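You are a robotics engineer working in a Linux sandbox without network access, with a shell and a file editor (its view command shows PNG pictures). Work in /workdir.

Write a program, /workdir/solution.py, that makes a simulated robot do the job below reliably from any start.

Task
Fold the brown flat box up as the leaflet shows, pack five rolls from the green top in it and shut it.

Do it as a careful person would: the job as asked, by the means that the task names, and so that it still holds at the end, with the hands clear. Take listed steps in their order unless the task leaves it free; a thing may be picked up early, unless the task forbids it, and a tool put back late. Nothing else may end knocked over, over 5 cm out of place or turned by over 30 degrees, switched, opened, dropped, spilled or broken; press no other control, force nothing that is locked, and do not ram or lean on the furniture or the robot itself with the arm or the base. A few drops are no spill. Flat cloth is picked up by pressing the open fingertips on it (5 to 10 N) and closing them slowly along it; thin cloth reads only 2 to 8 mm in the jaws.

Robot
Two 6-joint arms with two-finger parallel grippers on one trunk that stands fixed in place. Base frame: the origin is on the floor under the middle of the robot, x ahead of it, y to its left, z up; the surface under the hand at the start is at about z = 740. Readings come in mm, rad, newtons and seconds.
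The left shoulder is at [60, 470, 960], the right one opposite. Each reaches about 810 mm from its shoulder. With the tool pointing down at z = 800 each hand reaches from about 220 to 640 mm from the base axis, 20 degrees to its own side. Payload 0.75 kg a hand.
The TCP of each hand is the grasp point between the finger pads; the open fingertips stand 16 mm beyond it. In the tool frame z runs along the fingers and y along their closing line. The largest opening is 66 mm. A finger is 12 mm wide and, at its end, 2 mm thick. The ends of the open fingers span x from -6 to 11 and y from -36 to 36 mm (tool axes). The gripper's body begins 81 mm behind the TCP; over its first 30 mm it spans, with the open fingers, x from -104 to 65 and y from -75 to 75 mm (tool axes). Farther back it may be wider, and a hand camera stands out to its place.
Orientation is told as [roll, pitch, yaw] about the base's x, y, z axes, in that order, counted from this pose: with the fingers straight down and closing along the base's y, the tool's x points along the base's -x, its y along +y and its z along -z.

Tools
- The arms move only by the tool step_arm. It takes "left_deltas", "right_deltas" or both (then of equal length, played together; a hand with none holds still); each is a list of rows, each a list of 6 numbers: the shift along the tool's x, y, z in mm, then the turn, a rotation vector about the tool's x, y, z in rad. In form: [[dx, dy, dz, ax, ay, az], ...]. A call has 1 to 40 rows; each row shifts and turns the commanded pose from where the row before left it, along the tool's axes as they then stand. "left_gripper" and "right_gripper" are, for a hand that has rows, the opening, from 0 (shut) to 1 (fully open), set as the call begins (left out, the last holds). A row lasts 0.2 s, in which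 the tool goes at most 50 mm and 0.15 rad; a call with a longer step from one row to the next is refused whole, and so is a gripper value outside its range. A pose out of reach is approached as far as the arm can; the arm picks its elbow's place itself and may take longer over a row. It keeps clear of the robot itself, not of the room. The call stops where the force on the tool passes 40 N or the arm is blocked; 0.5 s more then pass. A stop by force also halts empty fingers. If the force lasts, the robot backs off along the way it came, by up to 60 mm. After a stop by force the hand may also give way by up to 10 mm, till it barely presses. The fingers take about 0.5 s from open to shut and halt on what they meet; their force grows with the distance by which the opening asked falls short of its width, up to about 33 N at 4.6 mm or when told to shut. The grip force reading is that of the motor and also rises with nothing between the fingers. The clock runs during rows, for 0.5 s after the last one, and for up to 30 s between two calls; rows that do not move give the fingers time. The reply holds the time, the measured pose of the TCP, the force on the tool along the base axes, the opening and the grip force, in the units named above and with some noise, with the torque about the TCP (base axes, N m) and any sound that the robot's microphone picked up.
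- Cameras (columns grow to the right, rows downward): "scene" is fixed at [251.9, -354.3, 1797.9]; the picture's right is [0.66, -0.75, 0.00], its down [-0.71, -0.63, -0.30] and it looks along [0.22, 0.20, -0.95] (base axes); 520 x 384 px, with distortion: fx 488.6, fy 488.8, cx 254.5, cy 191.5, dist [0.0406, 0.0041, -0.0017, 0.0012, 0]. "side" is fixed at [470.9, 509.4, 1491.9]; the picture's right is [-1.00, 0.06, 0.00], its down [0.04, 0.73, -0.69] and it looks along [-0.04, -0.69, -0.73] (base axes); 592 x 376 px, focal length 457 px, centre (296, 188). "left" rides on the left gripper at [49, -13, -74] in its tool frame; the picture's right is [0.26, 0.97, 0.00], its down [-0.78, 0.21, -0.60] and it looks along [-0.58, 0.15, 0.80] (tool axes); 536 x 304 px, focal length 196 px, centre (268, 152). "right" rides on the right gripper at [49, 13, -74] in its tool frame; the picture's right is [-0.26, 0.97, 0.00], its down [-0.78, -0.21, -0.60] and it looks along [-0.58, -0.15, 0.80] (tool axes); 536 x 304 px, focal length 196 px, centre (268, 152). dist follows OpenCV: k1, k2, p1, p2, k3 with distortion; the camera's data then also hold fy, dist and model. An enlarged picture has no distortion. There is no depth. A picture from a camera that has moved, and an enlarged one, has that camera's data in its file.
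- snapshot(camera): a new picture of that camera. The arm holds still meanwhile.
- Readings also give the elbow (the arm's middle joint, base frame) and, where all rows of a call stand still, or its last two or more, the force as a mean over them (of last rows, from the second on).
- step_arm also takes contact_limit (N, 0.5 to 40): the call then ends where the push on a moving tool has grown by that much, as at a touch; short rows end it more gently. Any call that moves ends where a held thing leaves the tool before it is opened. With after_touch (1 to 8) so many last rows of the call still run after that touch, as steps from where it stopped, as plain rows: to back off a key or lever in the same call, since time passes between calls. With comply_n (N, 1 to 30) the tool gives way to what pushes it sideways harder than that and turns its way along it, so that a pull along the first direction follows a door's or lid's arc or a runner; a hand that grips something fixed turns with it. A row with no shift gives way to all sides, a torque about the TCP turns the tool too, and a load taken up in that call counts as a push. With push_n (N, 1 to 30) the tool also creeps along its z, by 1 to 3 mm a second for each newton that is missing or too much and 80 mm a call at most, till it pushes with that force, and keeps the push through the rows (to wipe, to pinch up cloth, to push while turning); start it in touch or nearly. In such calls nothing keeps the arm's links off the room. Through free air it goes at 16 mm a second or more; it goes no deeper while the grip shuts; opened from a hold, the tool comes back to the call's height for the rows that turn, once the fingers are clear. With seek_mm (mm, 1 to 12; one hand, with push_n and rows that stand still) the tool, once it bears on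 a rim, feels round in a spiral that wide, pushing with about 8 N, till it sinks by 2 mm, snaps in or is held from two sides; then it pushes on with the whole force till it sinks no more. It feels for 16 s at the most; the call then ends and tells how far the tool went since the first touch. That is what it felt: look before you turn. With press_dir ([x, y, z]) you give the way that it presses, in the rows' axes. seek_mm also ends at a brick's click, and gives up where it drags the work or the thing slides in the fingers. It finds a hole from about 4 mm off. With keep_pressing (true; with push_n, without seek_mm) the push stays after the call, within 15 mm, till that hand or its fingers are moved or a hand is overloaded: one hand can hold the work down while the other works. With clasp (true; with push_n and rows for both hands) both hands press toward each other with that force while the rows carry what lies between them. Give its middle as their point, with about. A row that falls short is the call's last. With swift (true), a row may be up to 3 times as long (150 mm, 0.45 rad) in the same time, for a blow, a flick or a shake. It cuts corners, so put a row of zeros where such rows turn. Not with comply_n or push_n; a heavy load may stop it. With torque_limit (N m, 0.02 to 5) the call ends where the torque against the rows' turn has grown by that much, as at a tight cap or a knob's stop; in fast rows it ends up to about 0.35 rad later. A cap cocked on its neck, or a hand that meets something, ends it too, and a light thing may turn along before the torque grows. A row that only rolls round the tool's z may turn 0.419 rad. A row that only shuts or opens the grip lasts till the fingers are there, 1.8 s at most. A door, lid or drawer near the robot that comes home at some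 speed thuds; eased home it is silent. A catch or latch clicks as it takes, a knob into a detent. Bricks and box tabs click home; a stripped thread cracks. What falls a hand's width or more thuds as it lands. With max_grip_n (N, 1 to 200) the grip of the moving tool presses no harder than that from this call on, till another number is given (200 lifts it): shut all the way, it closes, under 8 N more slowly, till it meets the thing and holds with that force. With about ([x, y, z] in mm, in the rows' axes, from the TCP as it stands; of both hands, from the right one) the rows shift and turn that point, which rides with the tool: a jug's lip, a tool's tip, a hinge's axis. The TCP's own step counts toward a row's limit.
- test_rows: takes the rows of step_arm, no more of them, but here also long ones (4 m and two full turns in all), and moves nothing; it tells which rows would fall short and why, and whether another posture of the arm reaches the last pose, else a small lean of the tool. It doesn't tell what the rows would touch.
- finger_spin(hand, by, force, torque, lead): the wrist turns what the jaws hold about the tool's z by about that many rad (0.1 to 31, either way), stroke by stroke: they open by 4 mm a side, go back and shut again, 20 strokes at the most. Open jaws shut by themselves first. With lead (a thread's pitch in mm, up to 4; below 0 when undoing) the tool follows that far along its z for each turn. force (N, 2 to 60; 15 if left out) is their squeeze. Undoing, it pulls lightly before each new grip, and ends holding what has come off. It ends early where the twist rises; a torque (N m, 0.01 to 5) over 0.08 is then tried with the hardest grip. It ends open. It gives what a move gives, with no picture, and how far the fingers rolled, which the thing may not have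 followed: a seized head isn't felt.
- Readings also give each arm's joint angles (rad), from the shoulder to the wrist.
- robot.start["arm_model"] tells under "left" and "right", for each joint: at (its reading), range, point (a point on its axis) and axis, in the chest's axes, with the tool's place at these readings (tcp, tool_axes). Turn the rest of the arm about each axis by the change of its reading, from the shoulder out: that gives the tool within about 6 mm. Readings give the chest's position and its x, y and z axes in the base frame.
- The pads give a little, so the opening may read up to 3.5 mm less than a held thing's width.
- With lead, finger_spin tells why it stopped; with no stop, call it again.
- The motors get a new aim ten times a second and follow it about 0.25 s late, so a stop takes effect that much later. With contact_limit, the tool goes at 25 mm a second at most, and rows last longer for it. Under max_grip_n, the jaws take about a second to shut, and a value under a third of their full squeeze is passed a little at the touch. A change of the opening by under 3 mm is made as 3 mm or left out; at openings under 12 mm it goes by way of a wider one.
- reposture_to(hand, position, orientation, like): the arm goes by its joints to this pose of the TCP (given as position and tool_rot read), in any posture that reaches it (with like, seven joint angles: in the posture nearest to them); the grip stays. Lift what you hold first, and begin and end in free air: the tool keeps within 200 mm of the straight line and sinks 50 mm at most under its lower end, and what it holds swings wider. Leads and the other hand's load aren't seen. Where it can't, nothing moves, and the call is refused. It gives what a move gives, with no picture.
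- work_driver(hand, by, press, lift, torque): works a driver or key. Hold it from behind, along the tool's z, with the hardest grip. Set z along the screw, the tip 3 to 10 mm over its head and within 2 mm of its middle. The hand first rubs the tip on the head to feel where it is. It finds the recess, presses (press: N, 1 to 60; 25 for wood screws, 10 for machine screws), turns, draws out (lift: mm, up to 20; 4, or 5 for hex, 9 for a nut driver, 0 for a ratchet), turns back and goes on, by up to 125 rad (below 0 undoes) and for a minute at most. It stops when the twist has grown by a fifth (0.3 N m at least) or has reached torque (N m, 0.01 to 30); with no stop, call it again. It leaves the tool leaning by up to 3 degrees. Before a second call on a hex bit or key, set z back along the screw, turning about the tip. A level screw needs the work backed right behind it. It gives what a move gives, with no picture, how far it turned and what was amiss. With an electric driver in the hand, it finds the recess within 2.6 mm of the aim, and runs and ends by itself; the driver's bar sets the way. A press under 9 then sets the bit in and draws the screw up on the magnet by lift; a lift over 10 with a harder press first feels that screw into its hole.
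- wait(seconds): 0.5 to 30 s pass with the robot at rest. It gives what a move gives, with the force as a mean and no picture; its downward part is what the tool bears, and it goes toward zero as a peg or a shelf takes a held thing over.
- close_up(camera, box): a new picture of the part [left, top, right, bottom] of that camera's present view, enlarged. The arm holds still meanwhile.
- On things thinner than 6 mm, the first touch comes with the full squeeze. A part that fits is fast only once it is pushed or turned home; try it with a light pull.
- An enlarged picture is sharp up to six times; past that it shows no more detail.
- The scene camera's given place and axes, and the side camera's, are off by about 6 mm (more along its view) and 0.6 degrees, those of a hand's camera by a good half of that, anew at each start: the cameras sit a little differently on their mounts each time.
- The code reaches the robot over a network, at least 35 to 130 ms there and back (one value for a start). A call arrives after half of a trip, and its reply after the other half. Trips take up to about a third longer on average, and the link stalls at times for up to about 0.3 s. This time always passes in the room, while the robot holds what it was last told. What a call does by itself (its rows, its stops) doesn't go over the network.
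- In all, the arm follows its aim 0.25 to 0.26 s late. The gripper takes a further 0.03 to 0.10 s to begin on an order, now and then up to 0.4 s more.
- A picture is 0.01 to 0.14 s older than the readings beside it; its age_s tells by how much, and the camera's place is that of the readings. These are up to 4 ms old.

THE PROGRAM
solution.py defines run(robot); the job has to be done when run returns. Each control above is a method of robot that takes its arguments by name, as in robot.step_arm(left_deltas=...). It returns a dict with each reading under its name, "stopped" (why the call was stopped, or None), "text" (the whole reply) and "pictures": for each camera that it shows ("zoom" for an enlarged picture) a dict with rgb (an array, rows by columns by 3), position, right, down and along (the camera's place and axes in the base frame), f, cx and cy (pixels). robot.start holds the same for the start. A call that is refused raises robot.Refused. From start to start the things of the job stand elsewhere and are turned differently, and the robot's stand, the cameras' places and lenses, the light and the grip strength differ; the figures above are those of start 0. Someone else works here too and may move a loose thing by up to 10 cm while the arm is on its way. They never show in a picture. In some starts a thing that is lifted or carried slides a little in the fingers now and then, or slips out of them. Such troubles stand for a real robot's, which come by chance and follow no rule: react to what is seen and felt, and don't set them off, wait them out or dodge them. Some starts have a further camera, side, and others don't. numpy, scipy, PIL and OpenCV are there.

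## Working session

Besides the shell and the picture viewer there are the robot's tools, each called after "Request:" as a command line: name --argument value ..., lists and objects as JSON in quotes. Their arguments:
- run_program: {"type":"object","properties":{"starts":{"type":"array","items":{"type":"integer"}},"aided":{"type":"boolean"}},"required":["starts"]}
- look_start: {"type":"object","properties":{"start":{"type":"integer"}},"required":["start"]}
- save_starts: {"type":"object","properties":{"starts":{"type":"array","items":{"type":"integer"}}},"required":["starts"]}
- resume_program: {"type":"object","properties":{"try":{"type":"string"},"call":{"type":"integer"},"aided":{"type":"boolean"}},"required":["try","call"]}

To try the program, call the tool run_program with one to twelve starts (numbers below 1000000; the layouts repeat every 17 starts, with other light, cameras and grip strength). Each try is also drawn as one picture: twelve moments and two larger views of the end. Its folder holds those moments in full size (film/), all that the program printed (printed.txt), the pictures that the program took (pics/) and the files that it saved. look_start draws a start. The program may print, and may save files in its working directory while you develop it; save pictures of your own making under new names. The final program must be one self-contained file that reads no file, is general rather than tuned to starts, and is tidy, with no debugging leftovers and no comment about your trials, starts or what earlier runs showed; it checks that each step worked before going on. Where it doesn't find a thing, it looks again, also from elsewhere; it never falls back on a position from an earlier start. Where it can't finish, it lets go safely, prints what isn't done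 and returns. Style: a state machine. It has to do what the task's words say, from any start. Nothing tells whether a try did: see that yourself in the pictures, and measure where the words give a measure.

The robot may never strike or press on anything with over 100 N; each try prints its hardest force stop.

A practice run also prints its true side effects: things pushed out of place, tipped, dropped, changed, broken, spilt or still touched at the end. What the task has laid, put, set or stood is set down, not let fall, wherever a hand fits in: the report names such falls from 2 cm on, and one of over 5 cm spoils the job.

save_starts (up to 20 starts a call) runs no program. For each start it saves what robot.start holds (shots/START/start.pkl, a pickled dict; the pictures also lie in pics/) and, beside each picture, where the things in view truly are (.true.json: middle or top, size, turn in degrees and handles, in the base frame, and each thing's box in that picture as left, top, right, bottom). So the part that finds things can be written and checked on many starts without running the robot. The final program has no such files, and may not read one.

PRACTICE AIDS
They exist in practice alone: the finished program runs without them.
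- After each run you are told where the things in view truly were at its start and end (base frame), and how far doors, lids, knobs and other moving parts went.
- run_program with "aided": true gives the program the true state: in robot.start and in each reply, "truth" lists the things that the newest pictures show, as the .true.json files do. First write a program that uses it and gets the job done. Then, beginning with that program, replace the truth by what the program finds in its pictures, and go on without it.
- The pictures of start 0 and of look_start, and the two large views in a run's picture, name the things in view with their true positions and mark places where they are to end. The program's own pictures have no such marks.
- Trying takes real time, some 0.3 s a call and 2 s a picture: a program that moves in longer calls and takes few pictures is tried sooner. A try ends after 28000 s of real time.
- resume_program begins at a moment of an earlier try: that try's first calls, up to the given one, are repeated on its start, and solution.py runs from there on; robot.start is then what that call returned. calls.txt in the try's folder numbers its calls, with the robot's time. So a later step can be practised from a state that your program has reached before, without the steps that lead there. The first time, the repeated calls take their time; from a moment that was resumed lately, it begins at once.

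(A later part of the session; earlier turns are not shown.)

```bash
cd /workdir && cat src/4_rig.py src/5_moves.py
```

```text
# ------------------------------------------------------------------------------------------------------------ arms

LEVER = vec(450, 450, 350, 200, 200, 40)
STIFFNESS = vec(43, 265, 227, 10.4, 37, 10.4) * 1e3
FULL_GRIP = 200


def pose_read(reading, hand):
    rot = Rotation.from_euler("xyz", reading[hand + "_tool_rot"]).as_matrix() @ DOWN
    return frame(rot, reading[hand + "_position"])


def row_of(a, b):
    d = inverse(a) @ b
    return [float(x) for x in (*d[:3, 3], *rotvec_of(d[:3, :3]))]


class Hand:
    """One arm with its gripper and camera. It is led by its joints, ahead of them by what their friction takes."""

    def __init__(self, name, robot, world):
        self.name, self.robot, self.world = name, robot, world
        self.read(robot.start)
        self.learned = {1: np.zeros(6), -1: np.zeros(6)}
        self.taken_at, self.clicks, self.other = None, 0, None
        self.start_here()
        picture = robot.start["pictures"][name]
        self.given_mount, self.fitted_mount = inverse(self.reading) @ View(name, picture).given, None
        self.view(picture)

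    def read(self, reading):
        self.reading = pose_read(reading, self.name)
        listed = np.delete(reading[self.name + "_joint angles"], 2)
        q = joints_for(self.name, self.reading, listed)
        self.q = listed if q is None or abs(listed[4]) < 0.1 else q
        self.width, self.grip = reading[self.name + "_width"], reading[self.name + "_grasp_force"]
        self.force = np.linalg.norm(reading[self.name + "_ft_force"])

    def start_here(self):
        self.sent, self.aim = self.reading, self.q.copy()
        self.way, self.lag, self.run_up, self.press = np.zeros(6), np.zeros(6), np.zeros(6), 0.0

    def drop_plans(self):
        """Forgets what was planned and not played."""
        commanded = joints_for(self.name, self.sent, self.q)
        self.aim, self.press = self.q.copy(), 0.0
        self.lag = np.zeros(6) if commanded is None else np.clip(self.q - commanded, -0.03, 0.03)

    @property
    def pose(self):
        return self.world.tool(self.name, self.q)

    @property
    def goal(self):
        return self.world.tool(self.name, self.aim)

    def joints(self, pose):
        offset = self.world.x[JOINT_OFFSET[self.name]]
        q = joints_for(self.name, pose, self.aim + offset)
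        if q is None:
            raise Setback(f"a pose is out of the {self.name} hand's reach")
        return q - offset

    def wrist_turn(self, pose):
        """How far the last joint is turned at a pose; large where it is out of reach."""
        q = joints_for(self.name, pose)
        return 9.0 if q is None else abs(q[5])

    def friction_lag(self, q, way):
        behind = apply(arm_frames(self.name, q)[-1], vec(0, 0, -90))
        reach = np.linalg.norm((behind - SHOULDER[self.name])[:2])
        forward = vec(-4, -17, -6, -3, -7, -4) * 1e-3 + self.learned[1]
        backward = vec(3, max(12 + 0.1 * (reach - 280), 12), 10, 4, 3, 3) * 1e-3 + self.learned[-1]
        return np.where(way > 0, forward, backward)

    def plan(self, poses, step=30.0, twist=0.11, press=0.0, at=0.0):
        """Commands that carry the tool through true poses, at last pressing down with a point of its closing line."""
        commands, self.run_up = [], np.zeros(6)
        poses = spaced([self.goal] + list(poses), step, twist)
        for pose, push in zip(poses, np.linspace(self.press, press, len(poses) + 1)[1:]):
            q = self.joints(pose)
            dq = q - self.aim
            way = np.where(np.abs(dq) < 1e-6, self.way, np.sign(dq))
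            self.run_up = np.where(way == self.way, self.run_up, 0) + np.abs(dq)
            self.lag += np.clip(self.friction_lag(q, way) - self.lag, -8 * np.abs(dq), 8 * np.abs(dq))
            self.aim, self.way = q, way
            wrench = np.concatenate([-push * EZ, np.cross(pose[:3, :3] @ (TIP + at * EY), -push * EZ)])
            lead = jacobian(self.name, q).T @ wrench / STIFFNESS
            lead[1] *= np.interp(self.lag[1], (-0.01, 0.02), (1.0, 1.35))
            commands.append(arm_frames(self.name, q - self.lag + lead)[-1])
        self.press = press
        return commands

    def correction(self):
        """The next command that takes up what is left of the joints' misses."""
        miss = self.aim - self.q
        for j in np.flatnonzero(np.abs(miss) * LEVER > 0.5):
            way = np.sign(miss[j])
            ahead = self.q[j] - (self.aim[j] - self.lag[j])
            usual = self.friction_lag(self.aim, np.full(6, way))[j]
            if way != self.way[j] or way * (ahead - usual) > 0.004:
                self.lag[j] = usual + way * 0.002
            else:
                self.lag[j] -= 0.8 * miss[j]
            self.way[j] = way
        return arm_frames(self.name, self.aim - self.lag)[-1]

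    def send(self, commands, width=None, grip=None):
        """Plays commands, with an opening in mm and a limit on the grip in N."""
        orders, stops = {} if grip is None else {"max_grip_n": grip}, 0
        if width is not None:
            orders[self.name + "_gripper"] = float(np.clip(width / OPEN, 0, 1))
        while commands:
            commands = spaced([self.sent] + commands, 48, 0.14)
            part, commands = commands[:40], commands[40:]
            orders[self.name + "_deltas"] = [row_of(a, b) for a, b in zip([self.sent] + part, part)]
            reply = self.robot.step_arm(**orders)
            self.read(reply)
            self.other.read(reply)
            self.sent = part[-1]
            self.listen(reply)
            beyond = next((key for key in reply if "out of reach" in key), None)
            if reply["stopped"]:
                row, kept = re.search(r"row (\d+)", reply["stopped"]), self.other.sent
                self.other.sent = self.other.reading
                self.reset_commands(reply)
                stops += 1
                if not ("left the tool" in reply["stopped"] and row) or self.taken_at is not None or stops > 4:
                    self.other.start_here()
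                    self.start_here()
                    raise Setback(reply["stopped"])
                commands = part[int(row.group(1)) - 1:] + commands
                if self.other.press or self.other.width < 20:
                    self.other.send([kept])
            elif beyond:
                self.reset_commands(reply)
                self.start_here()
                raise Setback(beyond)

    def reset_commands(self, reply):
        """After a stop the commanded pose is not known; this makes it that of the readings."""
        position, angles, joints = (list(reply[f"{self.name}_{key}"]) for key in ("position", "tool_rot", "joint angles"))
        self.sent = self.reading
        with contextlib.suppress(self.robot.Refused):
            self.listen(self.robot.reposture_to(hand=self.name, position=position, orientation=angles, like=joints))

    def listen(self, reply):
        self.clicks += str(reply.get("heard", "")).count("click")

    def push(self, poses, width=None, grip=None, settle=0, tolerance=1.0, **way):
        """Goes through poses, in touch with something or not, and corrects the last up to `settle` times."""
        self.send(self.plan(poses, **way), width, grip)
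        self.settle(settle, tolerance)

    def move(self, poses, width=None, grip=None, settle=0, tolerance=1.0, **way):
        """Goes through poses in free air, and learns from the miss how the joints lag."""
        self.send(self.plan(poses, **way), width, grip)
        for j in np.flatnonzero(self.run_up > 0.02):
            self.learned[int(self.way[j])][j] += 0.4 * np.clip(self.q[j] - self.aim[j], -0.015, 0.015)
        self.settle(settle, tolerance)

    def settle(self, times, tolerance):
        for _ in range(times):
            mm, degrees = apart(self.goal @ shift(*TIP), self.pose @ shift(*TIP))
            if mm < tolerance and degrees < tolerance / 2:
                return
            self.send([self.correction()])

    def set_width(self, width, rows=2, grip=None):
        self.send([self.sent] * rows, width, grip)

    def travel(self, goal, width=None, above=110.0, then=(), **way):
        """Goes up, across and down to a pose, turning the wrist the way that keeps it off its stops."""
        a, b = self.pose, goal.copy()
        a[2, 3], b[2, 3] = max(a[2, 3], TABLE_Z + above), max(b[2, 3], TABLE_Z + above)
        a, b = (pose if (near := within_reach(self.name, pose, 6)) is None else near for pose in (a, b))
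        qa = self.joints(a) + self.world.x[JOINT_OFFSET[self.name]]
        qb = joints_for(self.name, b)
        if qb is None:
            raise Setback(f"a pose is out of the {self.name} hand's reach")
        if abs(qb[3]) > 2:
            qb = joints_for(self.name, b, np.zeros(6))
        path = [frame(arm_frames(self.name, qa + k * (qb - qa))[-1][:3, :3], a[:3, 3] + k * (b - a)[:3, 3])
                for k in np.linspace(0, 1, 7)]
        path = [pose if (near := within_reach(self.name, pose, 5)) is None else near for pose in path]
        grip = FULL_GRIP if self.taken_at is None else None
        self.move(path + [goal, *then], width, grip, step=45, twist=0.13, **way)

    def view(self, picture):
        view = View(self.name, picture)
        if self.fitted_mount is None and self.width > OPEN - 4:
            self.fitted_mount = fit_mount(view, self.given_mount, self.width)
        q = joints_for(self.name, view.given @ inverse(self.given_mount), self.q)
        view.joints = self.q.copy() if q is None or abs(self.q[4]) < 0.1 else q
        view.mount = self.given_mount if self.fitted_mount is None else self.fitted_mount
        view.pose = self.world.camera(view)
        return view

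    def look(self):
        view = self.view(self.robot.snapshot(camera=self.name)["pictures"][self.name])
        view.hide(view.pose @ inverse(view.mount), self.width)
        view.hide(self.other.pose, self.other.width)
        return view


def jaws(base, side, point, roll, width, lean=0.0):
    """Jaws that close along a frame's x, with the inner fingertip at a point and the outer one rolled up."""
    rot = turn_deg(-EY, roll) @ turn_deg(EX, lean) @ np.column_stack([side * EY, side * EX, -EZ])
    return base @ frame(rot, point - rot @ (TIP - side * width / 2 * EY))


class Across:
    """Poses of a hand whose jaws close across one of the box's creases, in that crease's frame."""

    def __init__(self, hand, name, along=0.0, lean=0.0):
        self.hand, self.local, self.lean = hand, crease_frame(name, along), lean
        turns = {}
        for self.side in (1, -1):
            upright = within_reach(hand.name, self.inner(vec(0, 0, 20), 0, OPEN, 0))
            turns[self.side] = 9.0 if upright is None else hand.wrist_turn(upright)
        self.side = min(turns, key=turns.get)

    @property
    def frame(self):
        return self.hand.world.box() @ self.local

    def inner(self, point, roll, width, lean=None):
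        return jaws(self.frame, self.side, point, roll, width, self.lean if lean is None else lean)

    def middle(self, point, roll, width, lean=None):
        return self.inner(point - width / 2 * xz(roll), roll, width, lean)

    def outer(self, point, roll, width=OPEN, lean=None):
        return self.inner(point - width * xz(roll), roll, width, lean)

    def inner_tip(self):
        return apply(inverse(self.frame) @ self.hand.pose, TIP - self.side * self.hand.width / 2 * EY)
# ----------------------------------------------------------------------------------------------------------- moves

PRESSED = -0.5
MOST_ROLL = 47
PAD_SLOPE = 5.0
BACK_SLOPE = 24.7
FLAP_ALONG = {"near side": 0, "far side": -45, "near wing": -227, "far wing": -245, "tuck": 0, "rim": 0}


def up(mm):
    return shift(0, 0, mm)


def span(length, pin, fold, roll):
    """With the inner fingertip `pin` before the crease: the opening at which the outer finger meets the flap, and
    how far up its pad the flap's edge is."""
    over = length * sin(fold - roll) - pin * sin(roll) - HALF * cos(roll)
    if fold - roll > 90 - PAD_SLOPE:
        return (pin * sin(fold) + HALF + HALF * cos(fold)) / sin(fold - roll), over
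    reach = (length * cos(fold) + pin) * cos(roll) + (length * sin(fold) - HALF) * sin(roll)
    return reach + HALF * sin(fold - roll) - sin(PAD_SLOPE) * over, over


def rest_after(fold):
    """Where a crease springs back to from a fold."""
    return max(0.59 * (fold - 15), 0.0)


class FlapPass:
    """One pass of one hand over a flap: the inner finger pins the card, the outer one rolls the flap up and over.
    On a flat flap, `outer` (0 to 1) shifts the press from the inner finger to the outer one."""

    def __init__(self, across, name, outer):
        self.across, self.hand, self.name, self.slid = across, across.hand, name, False
        self.length = FLAP_LENGTH[name]
        self.start = max(self.hand.world.fold(name), 0.0)
        extent = span(self.length, 0, self.start, 0)[0]
        self.pin = min(61 - extent, 12 if self.start < 8 else 0.8 * self.length)
        self.width = min(extent + self.pin + (5 if self.start < 38 else 11), OPEN)
        self.outer = outer if self.start < 6 else 0.0
        self.roll = np.interp(self.start, (6, 10, 30), (-2.4, -1.5, 1)) - 1.2 * self.outer

    def over(self, height=None):
        if height is None:
            height = max(self.length * sin(self.start) + 14, 30)
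        return self.across.inner(vec(-self.pin, 0, height), self.roll, self.width)

    def lean(self):
        """The lean along the crease that keeps the wrist from lying straight as the hand rolls."""
        def bend(lean):
            poses = (self.across.inner(vec(-20, 0, 30), roll, 2, lean) for roll in range(25, 53, 7))
            return min(0.4, *(0 if (q := joints_for(self.hand.name, pose)) is None else q[4] for pose in poses))
        return max((0, 10, -10), key=lambda lean: bend(lean) - abs(lean) * 1e-3)

    def draw_in(self):
        """Draws the outer fingertip along the top against the flap's edge, so that the inner one lands as far from
        the crease as the jaws allow. If it stood on the rim, the lip would bend at its second crease instead."""
        hand, at = self.hand, self.across.side * self.width / 2

        def pose(height):
            return self.across.outer(vec(self.width - self.pin, 0, height - HALF), -6.5, self.width)

        down = hand.plan([pose(0)], 3, 0.05) + hand.plan([pose(-1)], 0.5, 0.1, 5, at)
        self.pin += 9
        hand.send(down + hand.plan([pose(-1)], 2, 0.1, 5, at))

    def land(self):
        hand = self.hand
        at = -self.across.side * self.width * np.interp(self.start, (6, 10, 30), (0.25, 0.45, 0.5)) * (1 - self.outer)
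        hand.move([self.over()], settle=1)
        hand.move([self.over(5)], step=15, settle=2, tolerance=0.8)
        if self.name == "rim":
            self.draw_in()
        hand.send(hand.plan([self.over(0)], 4, 0.1) + hand.plan([self.over(PRESSED)], 0.3, 0.1, 14, at))
        if not 21 < hand.force < 28:
            hand.push([self.over(PRESSED)], press=np.clip(39 - hand.force, 4, 24), at=at)

    def fold(self, last):
        """Folds the flap toward `last` as far as this hold allows; gives how far that is."""
        hand, across, length, start = self.hand, self.across, self.length, self.start
        side, lean = across.side, self.lean()
        outward = unit((across.frame[:3, 3] - SHOULDER[hand.name])[:2]) @ across.frame[:2, 0]
        press = min(hand.press, 14) + np.interp(outward, (-0.7, 0, 0.7), (-2, 1, 5))
        tip, pin, pull, first = self.pin, self.pin, 0.0, []
        if start < 38:
            hand.set_width(self.width - 14, rows=1, grip=8)
            tip, pin, pull = -across.inner_tip()[0], hand.width + 0.5 - span(length, 0, start, 0)[0], 3.0
            first = hand.plan([across.inner(vec(-tip - pull, 0, PRESSED), self.roll, hand.width)], 2, 0.025,
                              press, -side * hand.width / 4)
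        over = span(length, pin, start, 0)[1]
        most = next((roll for roll in range(MOST_ROLL, 20, -3)
                     if spare_reach(hand.name, across.inner(vec(-tip - 6, 0, 0), roll, 15, lean)) > 12), 20)
        rolls = np.linspace(0, most, 48)
        folds = [a + min(math.degrees(math.asin(min((over + pin * sin(a) + HALF * cos(a)) / length, 1))), 80)
                 for a in rolls]
        end = last if folds[-1] - most > 43 else min(folds[-1], last)
        pad = most + PAD_SLOPE
        while span(length, pin, end, most)[0] < 3 or (
                end > 140 and (length * cos(end) + pin) * cos(pad) + (length * sin(end) - HALF) * sin(pad) < 0):
            end -= 1

        def at(fold):
            roll = np.interp(fold, folds, rolls)
            width = span(length, pin, fold, roll)[0]
            point = vec(-tip - pull * (1 + min((fold - start) / 40, 1)), 0, PRESSED)
            return across.inner(point, roll, width, lean * np.clip((roll - 12) / 20, 0, 1)), width

        stops = np.linspace(start, end, math.ceil((end - start) / 22) + 1)
        for a, b in zip(stops, stops[1:]):
            width, press = at(b)[1], max(press - max(hand.force - 30, 0) - 1.5 * (a > 60), 6)
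            path = hand.plan([at(fold)[0] for fold in np.linspace(a, b, 4)[1:]], 4, 0.035 if a < 25 else 0.06,
                             press, -side * width / 2)
            grip = 5 if self.name == "rim" and a > 30 else 9 if b < 70 else 13
            try:
                hand.send(first + path, max(width - (6 if b < 100 else 1.5), 0), grip)
            except Setback:
                end = (a + b) / 2
                break
            if self.name == "rim" and a < 6 and hand.width < 61.5:
                end, self.slid = b, hand.grip > 3
                break
            first = []
        tip, pull = -across.inner_tip()[0], 0.0
        hand.push([at(end)[0]], press=4, at=-side * hand.width / 2)
        back = max(rest_after(end), start) - 6
        for fold in np.linspace(end, back, math.ceil((end - back) / 24) + 1)[1:]:
            pose, width = at(fold)
            hand.push([pose], width + 1, FULL_GRIP, step=8, twist=0.1, press=3, at=-side * width / 2)
        hand.send(hand.plan([up(3) @ pose], 2, 0.1) + hand.plan([up(length + 14) @ pose], 25, 0.1))
        return end


FINGERTIP = np.array([(x, y, 0) for x in (-4.65, 4.65) for y in (0, 3.1)])


def ear_pose(hand, name, fold, width=20.0, gap=0.0):
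    """One fingertip low on the outer face of an ear that stands at this fold, leaning away from the other hand."""
    s, e = (1 if "far" in name else -1), (1 if "front" in name else -1)
    box, ear = hand.world.box(), panel_frames({PANELS[name][0]: 77, name: fold})[name]
    point, normal = apply(ear, vec(118.5 * s, 126 * e, -HALF)), -ear[:3, 2]
    lean = turn_deg(EY, s * np.interp(fold, (20, 70, 140), (5, 0, -16)))
    pose = within_reach(hand.name, box @ about(point, lean) @ pointing(point, -90 * e, 24, 180), 19)
    if pose is None:
        raise Setback(f"the {name} is out of reach")
    clear = (-(FINGERTIP * (1, -s * e, 1)) @ (inverse(box) @ pose)[:3, :3].T @ normal).max()
    aside = box[:3, :3] @ (normal * clear + s * gap * EX)
    return frame(pos=aside) @ pose @ shift(0, s * e * width / 2, 0)


def ear_view(name):
    """Where a hand looks at an ear from, in the box's frame."""
    s, e = (1 if "far" in name else -1), (1 if "front" in name else -1)
    return pointing(vec(50 * s - 20, 125 * e, 100), -75 * e, 10)


def lip_point(front, lip, r, off=0.0):
    """A point on the outer face of the rim and inner wall, r from the rim's crease (the front crease's frame)."""
    return (WALL * xz(front) + RIM * xz(front + min(0.75 * lip, 90)) + (r - RIM) * xz(front + lip)
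            + (HALF + off) * xz(front + lip - 90))


def front_folds(front, lip):
    rim = min(0.75 * lip, 82)
    return {"front": front, "rim": rim, "inner": lip - rim}


def side_pose(box, name, r, fold, out=0.0, lift=0.0):
    """The right hand astride a side wall, r from its crease, leaning to the back."""
    s = 1 if "far" in name else -1
    tip = vec(s * (106.5 + r * cos(fold) + out), -25, r * sin(fold) + lift)
    return box @ about(tip, turn_deg(EY, s * (90 - fold))) @ pointing(tip, 90, 25, 180)


def paddle(across, back, lid, at=134.0, width=OPEN):
    """The back of the inner finger under the lid, `at` from its crease."""
    roll = -45
    end = WALL * xz(back) + LID * xz(back + lid) + HALF * xz(back + lid - 90)
    tip = end - (LID - at) * xz(max(back + lid, 90 + BACK_SLOPE + roll))
    return across.inner(tip + 3.1 * xz(roll) * np.clip((160 - back - lid) / 50, 0, 1), roll, width)


def poke(across, y, z, roll=-50):
    """Shut fingertips that come from before the front wall, at a point of the box's middle plane."""
    return across.inner(vec(y - 81.6, 0, z - HALF) + 3.1 * xz(roll), roll, 0)


def tuck_face(rise, fold, r, off=0.0):
    """y and z of a point on the tuck flap's outer face, with the lid risen by an angle from shut."""
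    way = rise - fold
    return (vec(-81.6 + LID * cos(rise), 54.2 + LID * sin(rise)) + r * vec(cos(way), sin(way))
            + (HALF + off) * vec(-sin(way), cos(way)))


def is_in(box, point):
    return (np.abs(apply(inverse(box), vec(*point, 0))[:2]) < (106, 81)).all()


def floor_at(box, point):
    return TABLE_Z + CARD if is_in(box, point) else TABLE_Z


def roll_hold(hand, point, tilt, others, box):
    """The pose in which a hand, so much tilted, has a roll with its fingers clear of other rolls and walls, or None."""
    if np.linalg.norm(point - SHOULDER[hand][:2]) > 600 + HAND * sin(tilt):
        return None
    outward, spare = bearing(point - SHOULDER[hand][:2]), 12 if tilt < 42 else 5
    for toward in outward + np.array(sorted(range(-85, 91, 5), key=abs)):
        pose = pointing(vec(*point, floor_at(box, point) + 13), toward, tilt) @ shift(0, 0, 6)
        parts = apply(pose, [(TIP[0], side * 39, 8) for side in (1, -1)] + [(65, y, -81) for y in (-45, 0, 45)])
        low = parts[parts[:, 2] < TABLE_Z + ROLL_HEIGHT + 12, :2]
        if (all(np.linalg.norm(low - other, axis=1).min() > ROLL_RADIUS + 15 for other in others)
                and clear_of_walls(box, pose) and all(is_handy(hand, up(z) @ pose, spare) for z in (0, 65))):
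            return pose
    return None


def clear_of_walls(box, pose):
    """Whether the open fingers stay off the walls of the box as the tool comes straight down to a pose."""
    fingers = apply(inverse(box) @ pose, [finger_section(side, 62, back) for side in (1, -1) for back in (0, 25, 48)])
    beyond = np.maximum(np.abs(fingers[..., 0]) - 106, np.abs(fingers[..., 1] + 2.5) - 75)
    return (beyond < 0).all() or (beyond > 13).all()
```

```bash
cd /workdir && diff src_128/6_job.py src/6_job.py; cat ed.py; cat build.py; cat sum.sh; cat src/dev.py
```

```text
133a134,138
>     def stand_by(self, hand):
>         """Takes a hand to its own side of the box, out of the other one's way."""
>         end = -1 if hand is self.right else 1
>         hand.travel(self.world.box() @ pointing(vec(0, 200 * end, 110), -90 * end, 20))
> 
144c149
<         hand.other.travel(self.world.box() @ pointing(vec(0, -200 * end, 110), 90 * end, 20))
---
>         self.stand_by(hand.other)
407c412,413
<         """Rolls the jaws that hold the two front walls, which drags the inner one down, and takes a new grip."""
---
>         """Rolls the jaws that hold the two front walls, which drags the inner one down. Then they take a new grip
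>         or, once the tabs are home, come up out of the slots' way while the box is still held down."""
410,415c416,423
<             hand.push([about(held[:3, 3], turn_deg(self.world.box()[:3, 0], roll)) @ held], twist=0.03, press=4)
<             if self.clicks >= 2:
<                 return
<         hand.push([hand.goal] * 2, 20)
<         hand.push([held], twist=0.08)
<         hand.set_width(0, rows=3)
---
>             if self.clicks < 2:
>                 hand.push([about(held[:3, 3], turn_deg(self.world.box()[:3, 0], roll)) @ held], twist=0.03, press=4)
>         hand.push([hand.goal] * 2, 22)
>         if self.clicks < 2:
>             hand.push([held], twist=0.08)
>             hand.set_width(0, rows=3)
>         else:
>             hand.push([up(18) @ held], step=6, twist=0.08)
616a625,626
>         if not self.pinning:
>             self.stand_by(self.right)
660c670
<             self.right.travel(self.world.box() @ pointing(vec(0, -220, 110), 90, 20), OPEN)
---
>             self.stand_by(self.right)
673,676c683,690
<         for _ in range(3):
<             if self.look_at_lid()[0] > 15:
<                 self.park(self.right)
<                 return "pack"
---
>         view = self.look_at_lid()
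>         if self.world.fold("back") < 15:
>             blocking = [name for name in EARS["back"]
>                         if self.world.see(view, options_for(name), 6) and self.world.fold(name) < 79]
>             self.hold_front(0, 0)
>             for name in blocking:
>                 self.sweep_ear(self.right, name)
>                 self.world.expect(LOCKED, 1)
678c692,697
<         raise Setback("the lid does not stay off the top")
---
>             self.let_front_go()
>             self.look_at_lid()
>         if self.world.fold("back") < 15:
>             raise Setback("the lid does not stay off the top")
>         self.park(self.right)
>         return "pack"
683d701
<         self.hold_front(0, 0)
697d714
<         self.let_front_go()
701,703c718,719
<         """Gives the folds of the back wall and of the lid."""
<         self.look_from(self.right, self.world.box() @ pointing(vec(-150, -170, 200), 20, 5), LID_OPTIONS, above=200)
<         return self.world.fold("back"), self.world.fold("lid")
---
>         pose = self.world.box() @ pointing(vec(-150, -170, 200), 20, 5)
>         return self.look_from(self.right, pose, LID_OPTIONS, above=200)
732c748,749
<         back, lid = self.look_at_lid()
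---
>         self.look_at_lid()
>         back, lid = self.world.fold("back"), self.world.fold("lid")
815c832
<     "back_wall": Step("creasing the back wall", "back_wall", [LID_OPTIONS]),
---
>     "back_wall": Step("creasing the back wall", "to_rolls", [LID_OPTIONS]),
"""usage in heredoc: from ed import *; sub(file, old, new)"""
import glob
def sub(n,old,new,count=1):
    p=glob.glob(f'/workdir/src/{n}*.py')[0]; s=open(p).read()
    assert s.count(old)>=1, ('missing',n,old[:80])
    assert count!=1 or s.count(old)==1, ('many',n,old[:80])
    open(p,'w').write(s.replace(old,new))
def cut(n,start,end,new):
    """replace from start up to (not including) end"""
    p=glob.glob(f'/workdir/src/{n}*.py')[0]; s=open(p).read()
    assert s.count(start)==1, ('start',s.count(start),start)
    i=s.index(start); j=s.index(end,i+len(start)) if end else len(s)
    open(p,'w').write(s[:i]+new+s[j:])
#!/usr/bin/env python3
"""build.py final | dev [RUN@label] [K=V ...]"""
import sys,glob,pickle,base64,zlib,os
args=sys.argv[1:]
parts=[open(f).read().strip('\n') for f in sorted(glob.glob('/workdir/src/[0-9]_*.py'))]
src='\n\n\n'.join(parts)+'\n'
open('/workdir/tmp/sol.py','w').write(src)
if not args: sys.exit()
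if args[0]=='dev':
    state=None; opts={}; ms=[]
    for a in args[1:]:
        if '=' in a: k,v=a.split('=',1); opts[k]=v
        elif '@' in a:
            run,label=a.split('@'); run,_,st=run.partition('/'); d=glob.glob(f'/workdir/runs/{int(run):03d}_'+(f'start{st}' if st else '*'))[0]
            marks=pickle.load(open(d+'/marks.pkl','rb'))
            key=[k for k in marks if k==label] or [k for k in marks if k.startswith(label)]
            m=marks[key[0]]; print('resume',d.split('/')[-1],key[0],m['call'])
            ms.append(m); state=base64.b64encode(zlib.compress(pickle.dumps(ms))).decode()
    src+=f'\n\nSTATE={state!r}\nOPTS={opts!r}\n'+open('/workdir/src/dev.py').read()
    if 'extra' in opts: src+='\n\n'+open('/workdir/src/'+opts['extra']+'.py').read()
open('/workdir/solution.py','w').write(src)
#!/bin/bash
# sum.sh : setbacks and end of the newest batch
./v.sh "SETBACK|SHOT|Error|Trace" "FBE|NBE|NFE|FFE" 400 | sed -E 's/stopped in row ([0-9]+) \((left|right) hand\): the force[^;]*; the commanded pose is now the measured one/FORCE \2/; s/!!! SETBACK/!/; s/\[\[.*//' | cut -c1-170
# ================= DEV HOOKS =================
import sys,pickle,base64,zlib,time,traceback,copy
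np.set_printoptions(linewidth=200,suppress=True,precision=1)
SHORT={'right side':'near side','left side':'far side','right front ear':'near front ear','left front ear':'far front ear','right back ear':'near back ear','left back ear':'far back ear','front wall':'front','wall top':'rim','inner wall':'inner','back wall':'back','lid':'lid','lid flap':'tuck','right lid wing':'near wing','left lid wing':'far wing'}
def truth(reply):
    out={}
    for t in reply.get('truth',None) or []:
        n=t['name']
        if n=='brown flat box': out['box']=(*t['centre'],(t['yaw']+360)%360-180,t['tilt'])
        elif 'now' in t and n.startswith('brown'): out[SHORT.get(n[15:],n[15:])]=t['now']
        elif n=='roll': out.setdefault('rolls',[]).append((*t['centre'],t.get('tilt',0)))
    return out
def brief(n): return ''.join(w[0] for w in n.split()).upper() if ' ' in n else n
LOGF=open('log.txt','w'); LOOKF=open('looks.pkl','wb'); MARKS={}; G={}
def log(*a): print(*a,file=LOGF); LOGF.flush()
def where():
    f=sys._getframe(2); names=[]
    while f and len(names)<2:
        n=f.f_code.co_name
        if n not in ('send','push','move','settle','set_width','travel','g','dev_send','look','observe','look_from','dev_see','wrapped','<lambda>','scene_view'): names.append(f'{n}:{f.f_lineno}')
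        f=f.f_back
    return names[0]
def tline(tr):
    b=tr.get('box')
    return ' '.join(f'{brief(k)}={v:.0f}' for k,v in sorted(tr.items()) if k not in('box','rolls') and abs(v)>0.6)+(f' box {b[0]:.0f} {b[1]:.0f} {b[3]:.0f}'+(f' UP {b[2]:.0f} {b[4]}' if b[2]>742 or b[4]>1 else '') if b else '')
class Counted:
    def __init__(self,robot,n=0): self._r=robot; self.n=n; self.start=robot.start; self.Refused=robot.Refused; self.last=robot.start; self.picture=None
    def __getattr__(self,k):
        f=getattr(self._r,k)
        def g(**kw):
            self.n+=1
            r=self.last=f(**kw)
            if 'left_ft_force' in r:
                if r['stopped']: log('   stop;',r['stopped'],'forces before',G.get('F'),'after',r['left_ft_force'],r['right_ft_force'])
                G['F']=r['left_ft_force'],r['right_ft_force']
            if k in('snapshot','close_up'): self.picture=list(r['pictures'].values())[0]
            if k=='step_arm':
                name='left' if 'left_deltas' in kw else 'right'; job=G['job']; hand=getattr(job,name)
                q=joints_for(name,pose_read(r,name),hand.aim); q=hand.q if q is None else q
                B=inverse(job.world.box()); T=B@job.world.tool(name,q); w=r[name+'_width']
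                tip=apply(T,TIP); miss=tip-apply(B@hand.goal,TIP); F=B[:3,:3]@np.array(r[name+'_ft_force'])
                f0=lambda v:','.join(f'{x:.0f}' for x in v)
                extra=' '.join(f'[{kk[:60]}: {str(v)[:75]}]' for kk,v in r.items() if (kk not in self.start and kk!='truth' and 'joints allow' not in kk and 'mean force' not in kk and 'stops so far' not in kk and 'stopped in' not in kk) or (kk=='stopped' and v))
                log(f"{self.n} {r['t']:.0f}s {where()} {name[0].upper()}{len(kw[name+'_deltas'])} tip {f0(tip)} miss {f0(miss)} w{w:.0f} g{r[name+'_grasp_force']:.0f} F{f0(F)} |",tline(truth(r)),extra)
            return r
        return g
_see=World.see
def dev_see(self,view,options=(),reach=12,earlier=()):
    R=G['robot']; tr=truth(R.last); before=dict(x=self.x.copy(),cov=self.cov.copy()); t0=time.time()
    ok=_see(self,view,options,reach,earlier); f=self.folds(); b=tr.get('box')
    p={k:(cv2.imencode('.png',np.ascontiguousarray(v[:,:,::-1]))[1] if k=='rgb' else v) for k,v in R.picture.items()}
    pickle.dump(dict(n=R.n,where=where(),name=view.name,picture=p,hidden=np.packbits(view.hidden),joints=view.joints,mount=getattr(view,'mount',None),options=list(options),reach=reach,earlier=len(earlier),truth=tr,ok=ok,after=self.x.copy(),**before),LOOKF); LOOKF.flush()
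    errs=' '.join(f'{brief(k)}={f[k]:.0f}/{tr[k]:.0f}' for k in HINGES if k in tr and (abs(f[k]-tr[k])>3 or (options and k in options[0]))) if tr else ' '.join(f'{brief(k)}={v:.0f}' for k,v in f.items() if abs(v)>0.6)
    log(f"{R.n} SEE {view.name} {where()} {'ok' if ok else 'FAIL'} clash {outline_clash(view,self.box_in(view),panel_frames(f)):.2f} {time.time()-t0:.1f}s box",
        f'{self.x[0]:.0f} {self.x[1]:.0f} {math.degrees(self.x[2]):.1f}', 'err',vec(self.x[0]-b[0],self.x[1]-b[1],math.degrees(self.x[2])-b[3]) if b else '',errs)
    if OPTS.get('truth')=='1' and tr:
        bad={k:tr[k] for k in HINGES if k in tr and abs(f[k]-tr[k])>5}
        if bad or not ok:
            self.x,self.cov=before['x'],before['cov']
            self.expect({k:tr[k] for k in HINGES if k in tr and (abs(tr[k]-self.fold(k))>2 or k in bad)},1.0)
            if b and not ok and view.name!='scene':
                for i,(v,s) in enumerate(((b[0],3),(b[1],3),(math.radians(b[3]),0.02))): self.reset(i,v,s)
            ok2=_see(self,view,(),reach); log('    truth used',list(bad),ok2); ok=ok2 or bool(b)
    return ok
World.see=dev_see
def snapshot_job(job):
    d={k:v for k,v in job.__dict__.items() if k not in('robot','world','left','right','scene','pinning')}
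    hands={h.name:{k:v for k,v in h.__dict__.items() if k not in('robot','world','other')} for h in (job.left,job.right)}
    scene={k:v for k,v in job.scene.__dict__.items() if not(isinstance(v,np.ndarray) and v.size>100)}
    return copy.deepcopy(dict(job=d,hands=hands,world=job.world.__dict__,scene=scene,pinning=job.pinning.name if job.pinning else None))
def restore_job(m,robot):
    job=Job.__new__(Job); job.__dict__.update(m['job']); job.robot=robot; job.world=World(); job.world.__dict__.update(m['world'])
    for n,d in m['hands'].items():
        h=Hand.__new__(Hand); h.__dict__.update(d); h.robot,h.world=robot,job.world; h.__dict__.setdefault("taken_at",None); setattr(job,n,h)
    job.left.other,job.right.other=job.right,job.left
    job.scene=View.__new__(View); job.scene.__dict__.update(m['scene']); job.pinning=getattr(job,m['pinning']) if m['pinning'] else None
    return job
def fingerprint(r):
    if 'right_position' in r: return np.array([*r['left_position'],*r['right_position'],r['t']])
    p=list(r['pictures'].values())[0]; return np.array([*p['position'],p['f'],p['cx'],p['cy'],p['rgb'].mean()])
def mismatch(m,r):
    if 'right_position' in r: return sum(np.abs(m['hands'][h]['reading'][:3,3]-r[h+'_position']).sum() for h in SHOULDER)
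    return np.abs(m['print']-fingerprint(r)).sum()
def mark(label,state=None):
    key=f"{label}.{G['robot'].n}"; MARKS[key]=dict(snapshot_job(G['job']),call=G['robot'].n,state=state or label,print=fingerprint(G['robot'].last))
    pickle.dump(MARKS,open('marks.pkl','wb')); log('=== MARK',key,f"real {time.time()-G['t0']:.0f}")
class Enough(Exception): pass
def wrap_state(name):
    f=getattr(Job,name)
    def wrapped(self):
        mark(name)
        if name==OPTS.get('stop'): raise Enough()
        try: return f(self)
        except (Setback,G['robot'].Refused) as e:
            log('!!! SETBACK',name,e,' <- '.join(f'{x.name}:{x.lineno}' for x in traceback.extract_tb(e.__traceback__)[:0:-1]))
            G['setbacks']=G.get('setbacks',0)+1
            if G['setbacks']>int(OPTS.get('setbacks',99)): raise Enough()
            raise
    setattr(Job,name,wrapped)
def shot(name,centre=(0,0,30),half=190):
    job=G['job']; job.scene_view(apply(job.world.box(),[np.array(centre)+half*vec(np.cos(a),np.sin(a),0) for a in np.arange(0,6.28,0.5)]))
    cv2.imwrite(name+'.png',G['robot'].picture['rgb'][:,:,::-1]); log('SHOT',name,tline(truth(G['robot'].last)),np.round(truth(G['robot'].last).get('rolls',[])).tolist())
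real_run=run
def run(robot):
    G['t0']=time.time()
    for n in STEPS: wrap_state(n)
    if STATE and robot.start.get("t",1)>0:
        m=min(pickle.loads(zlib.decompress(base64.b64decode(STATE))),key=lambda m:mismatch(m,robot.start)); R=G['robot']=Counted(robot,m['call']); job=restore_job(m,R); state=OPTS.get('state',m['state'])
    else:
        R=G['robot']=Counted(robot); job=Job(R); state='survey'
    G['job']=job; log('start keys',list(robot.start)[:5])
    try:
        if 'experiment' in globals(): experiment(job)
        else: real_run(R,job,state)
    except Enough: pass
    except Exception: log(traceback.format_exc()[-700:]); print(traceback.format_exc()[-300:])
    shot('end'); log('END real',round(time.time()-G['t0']),'offsets',*(np.degrees(job.world.x[s]) for s in JOINT_OFFSET.values()))
    print('calls',R.n,'setbacks',G.get('setbacks',0)); print(' '*2600)
```

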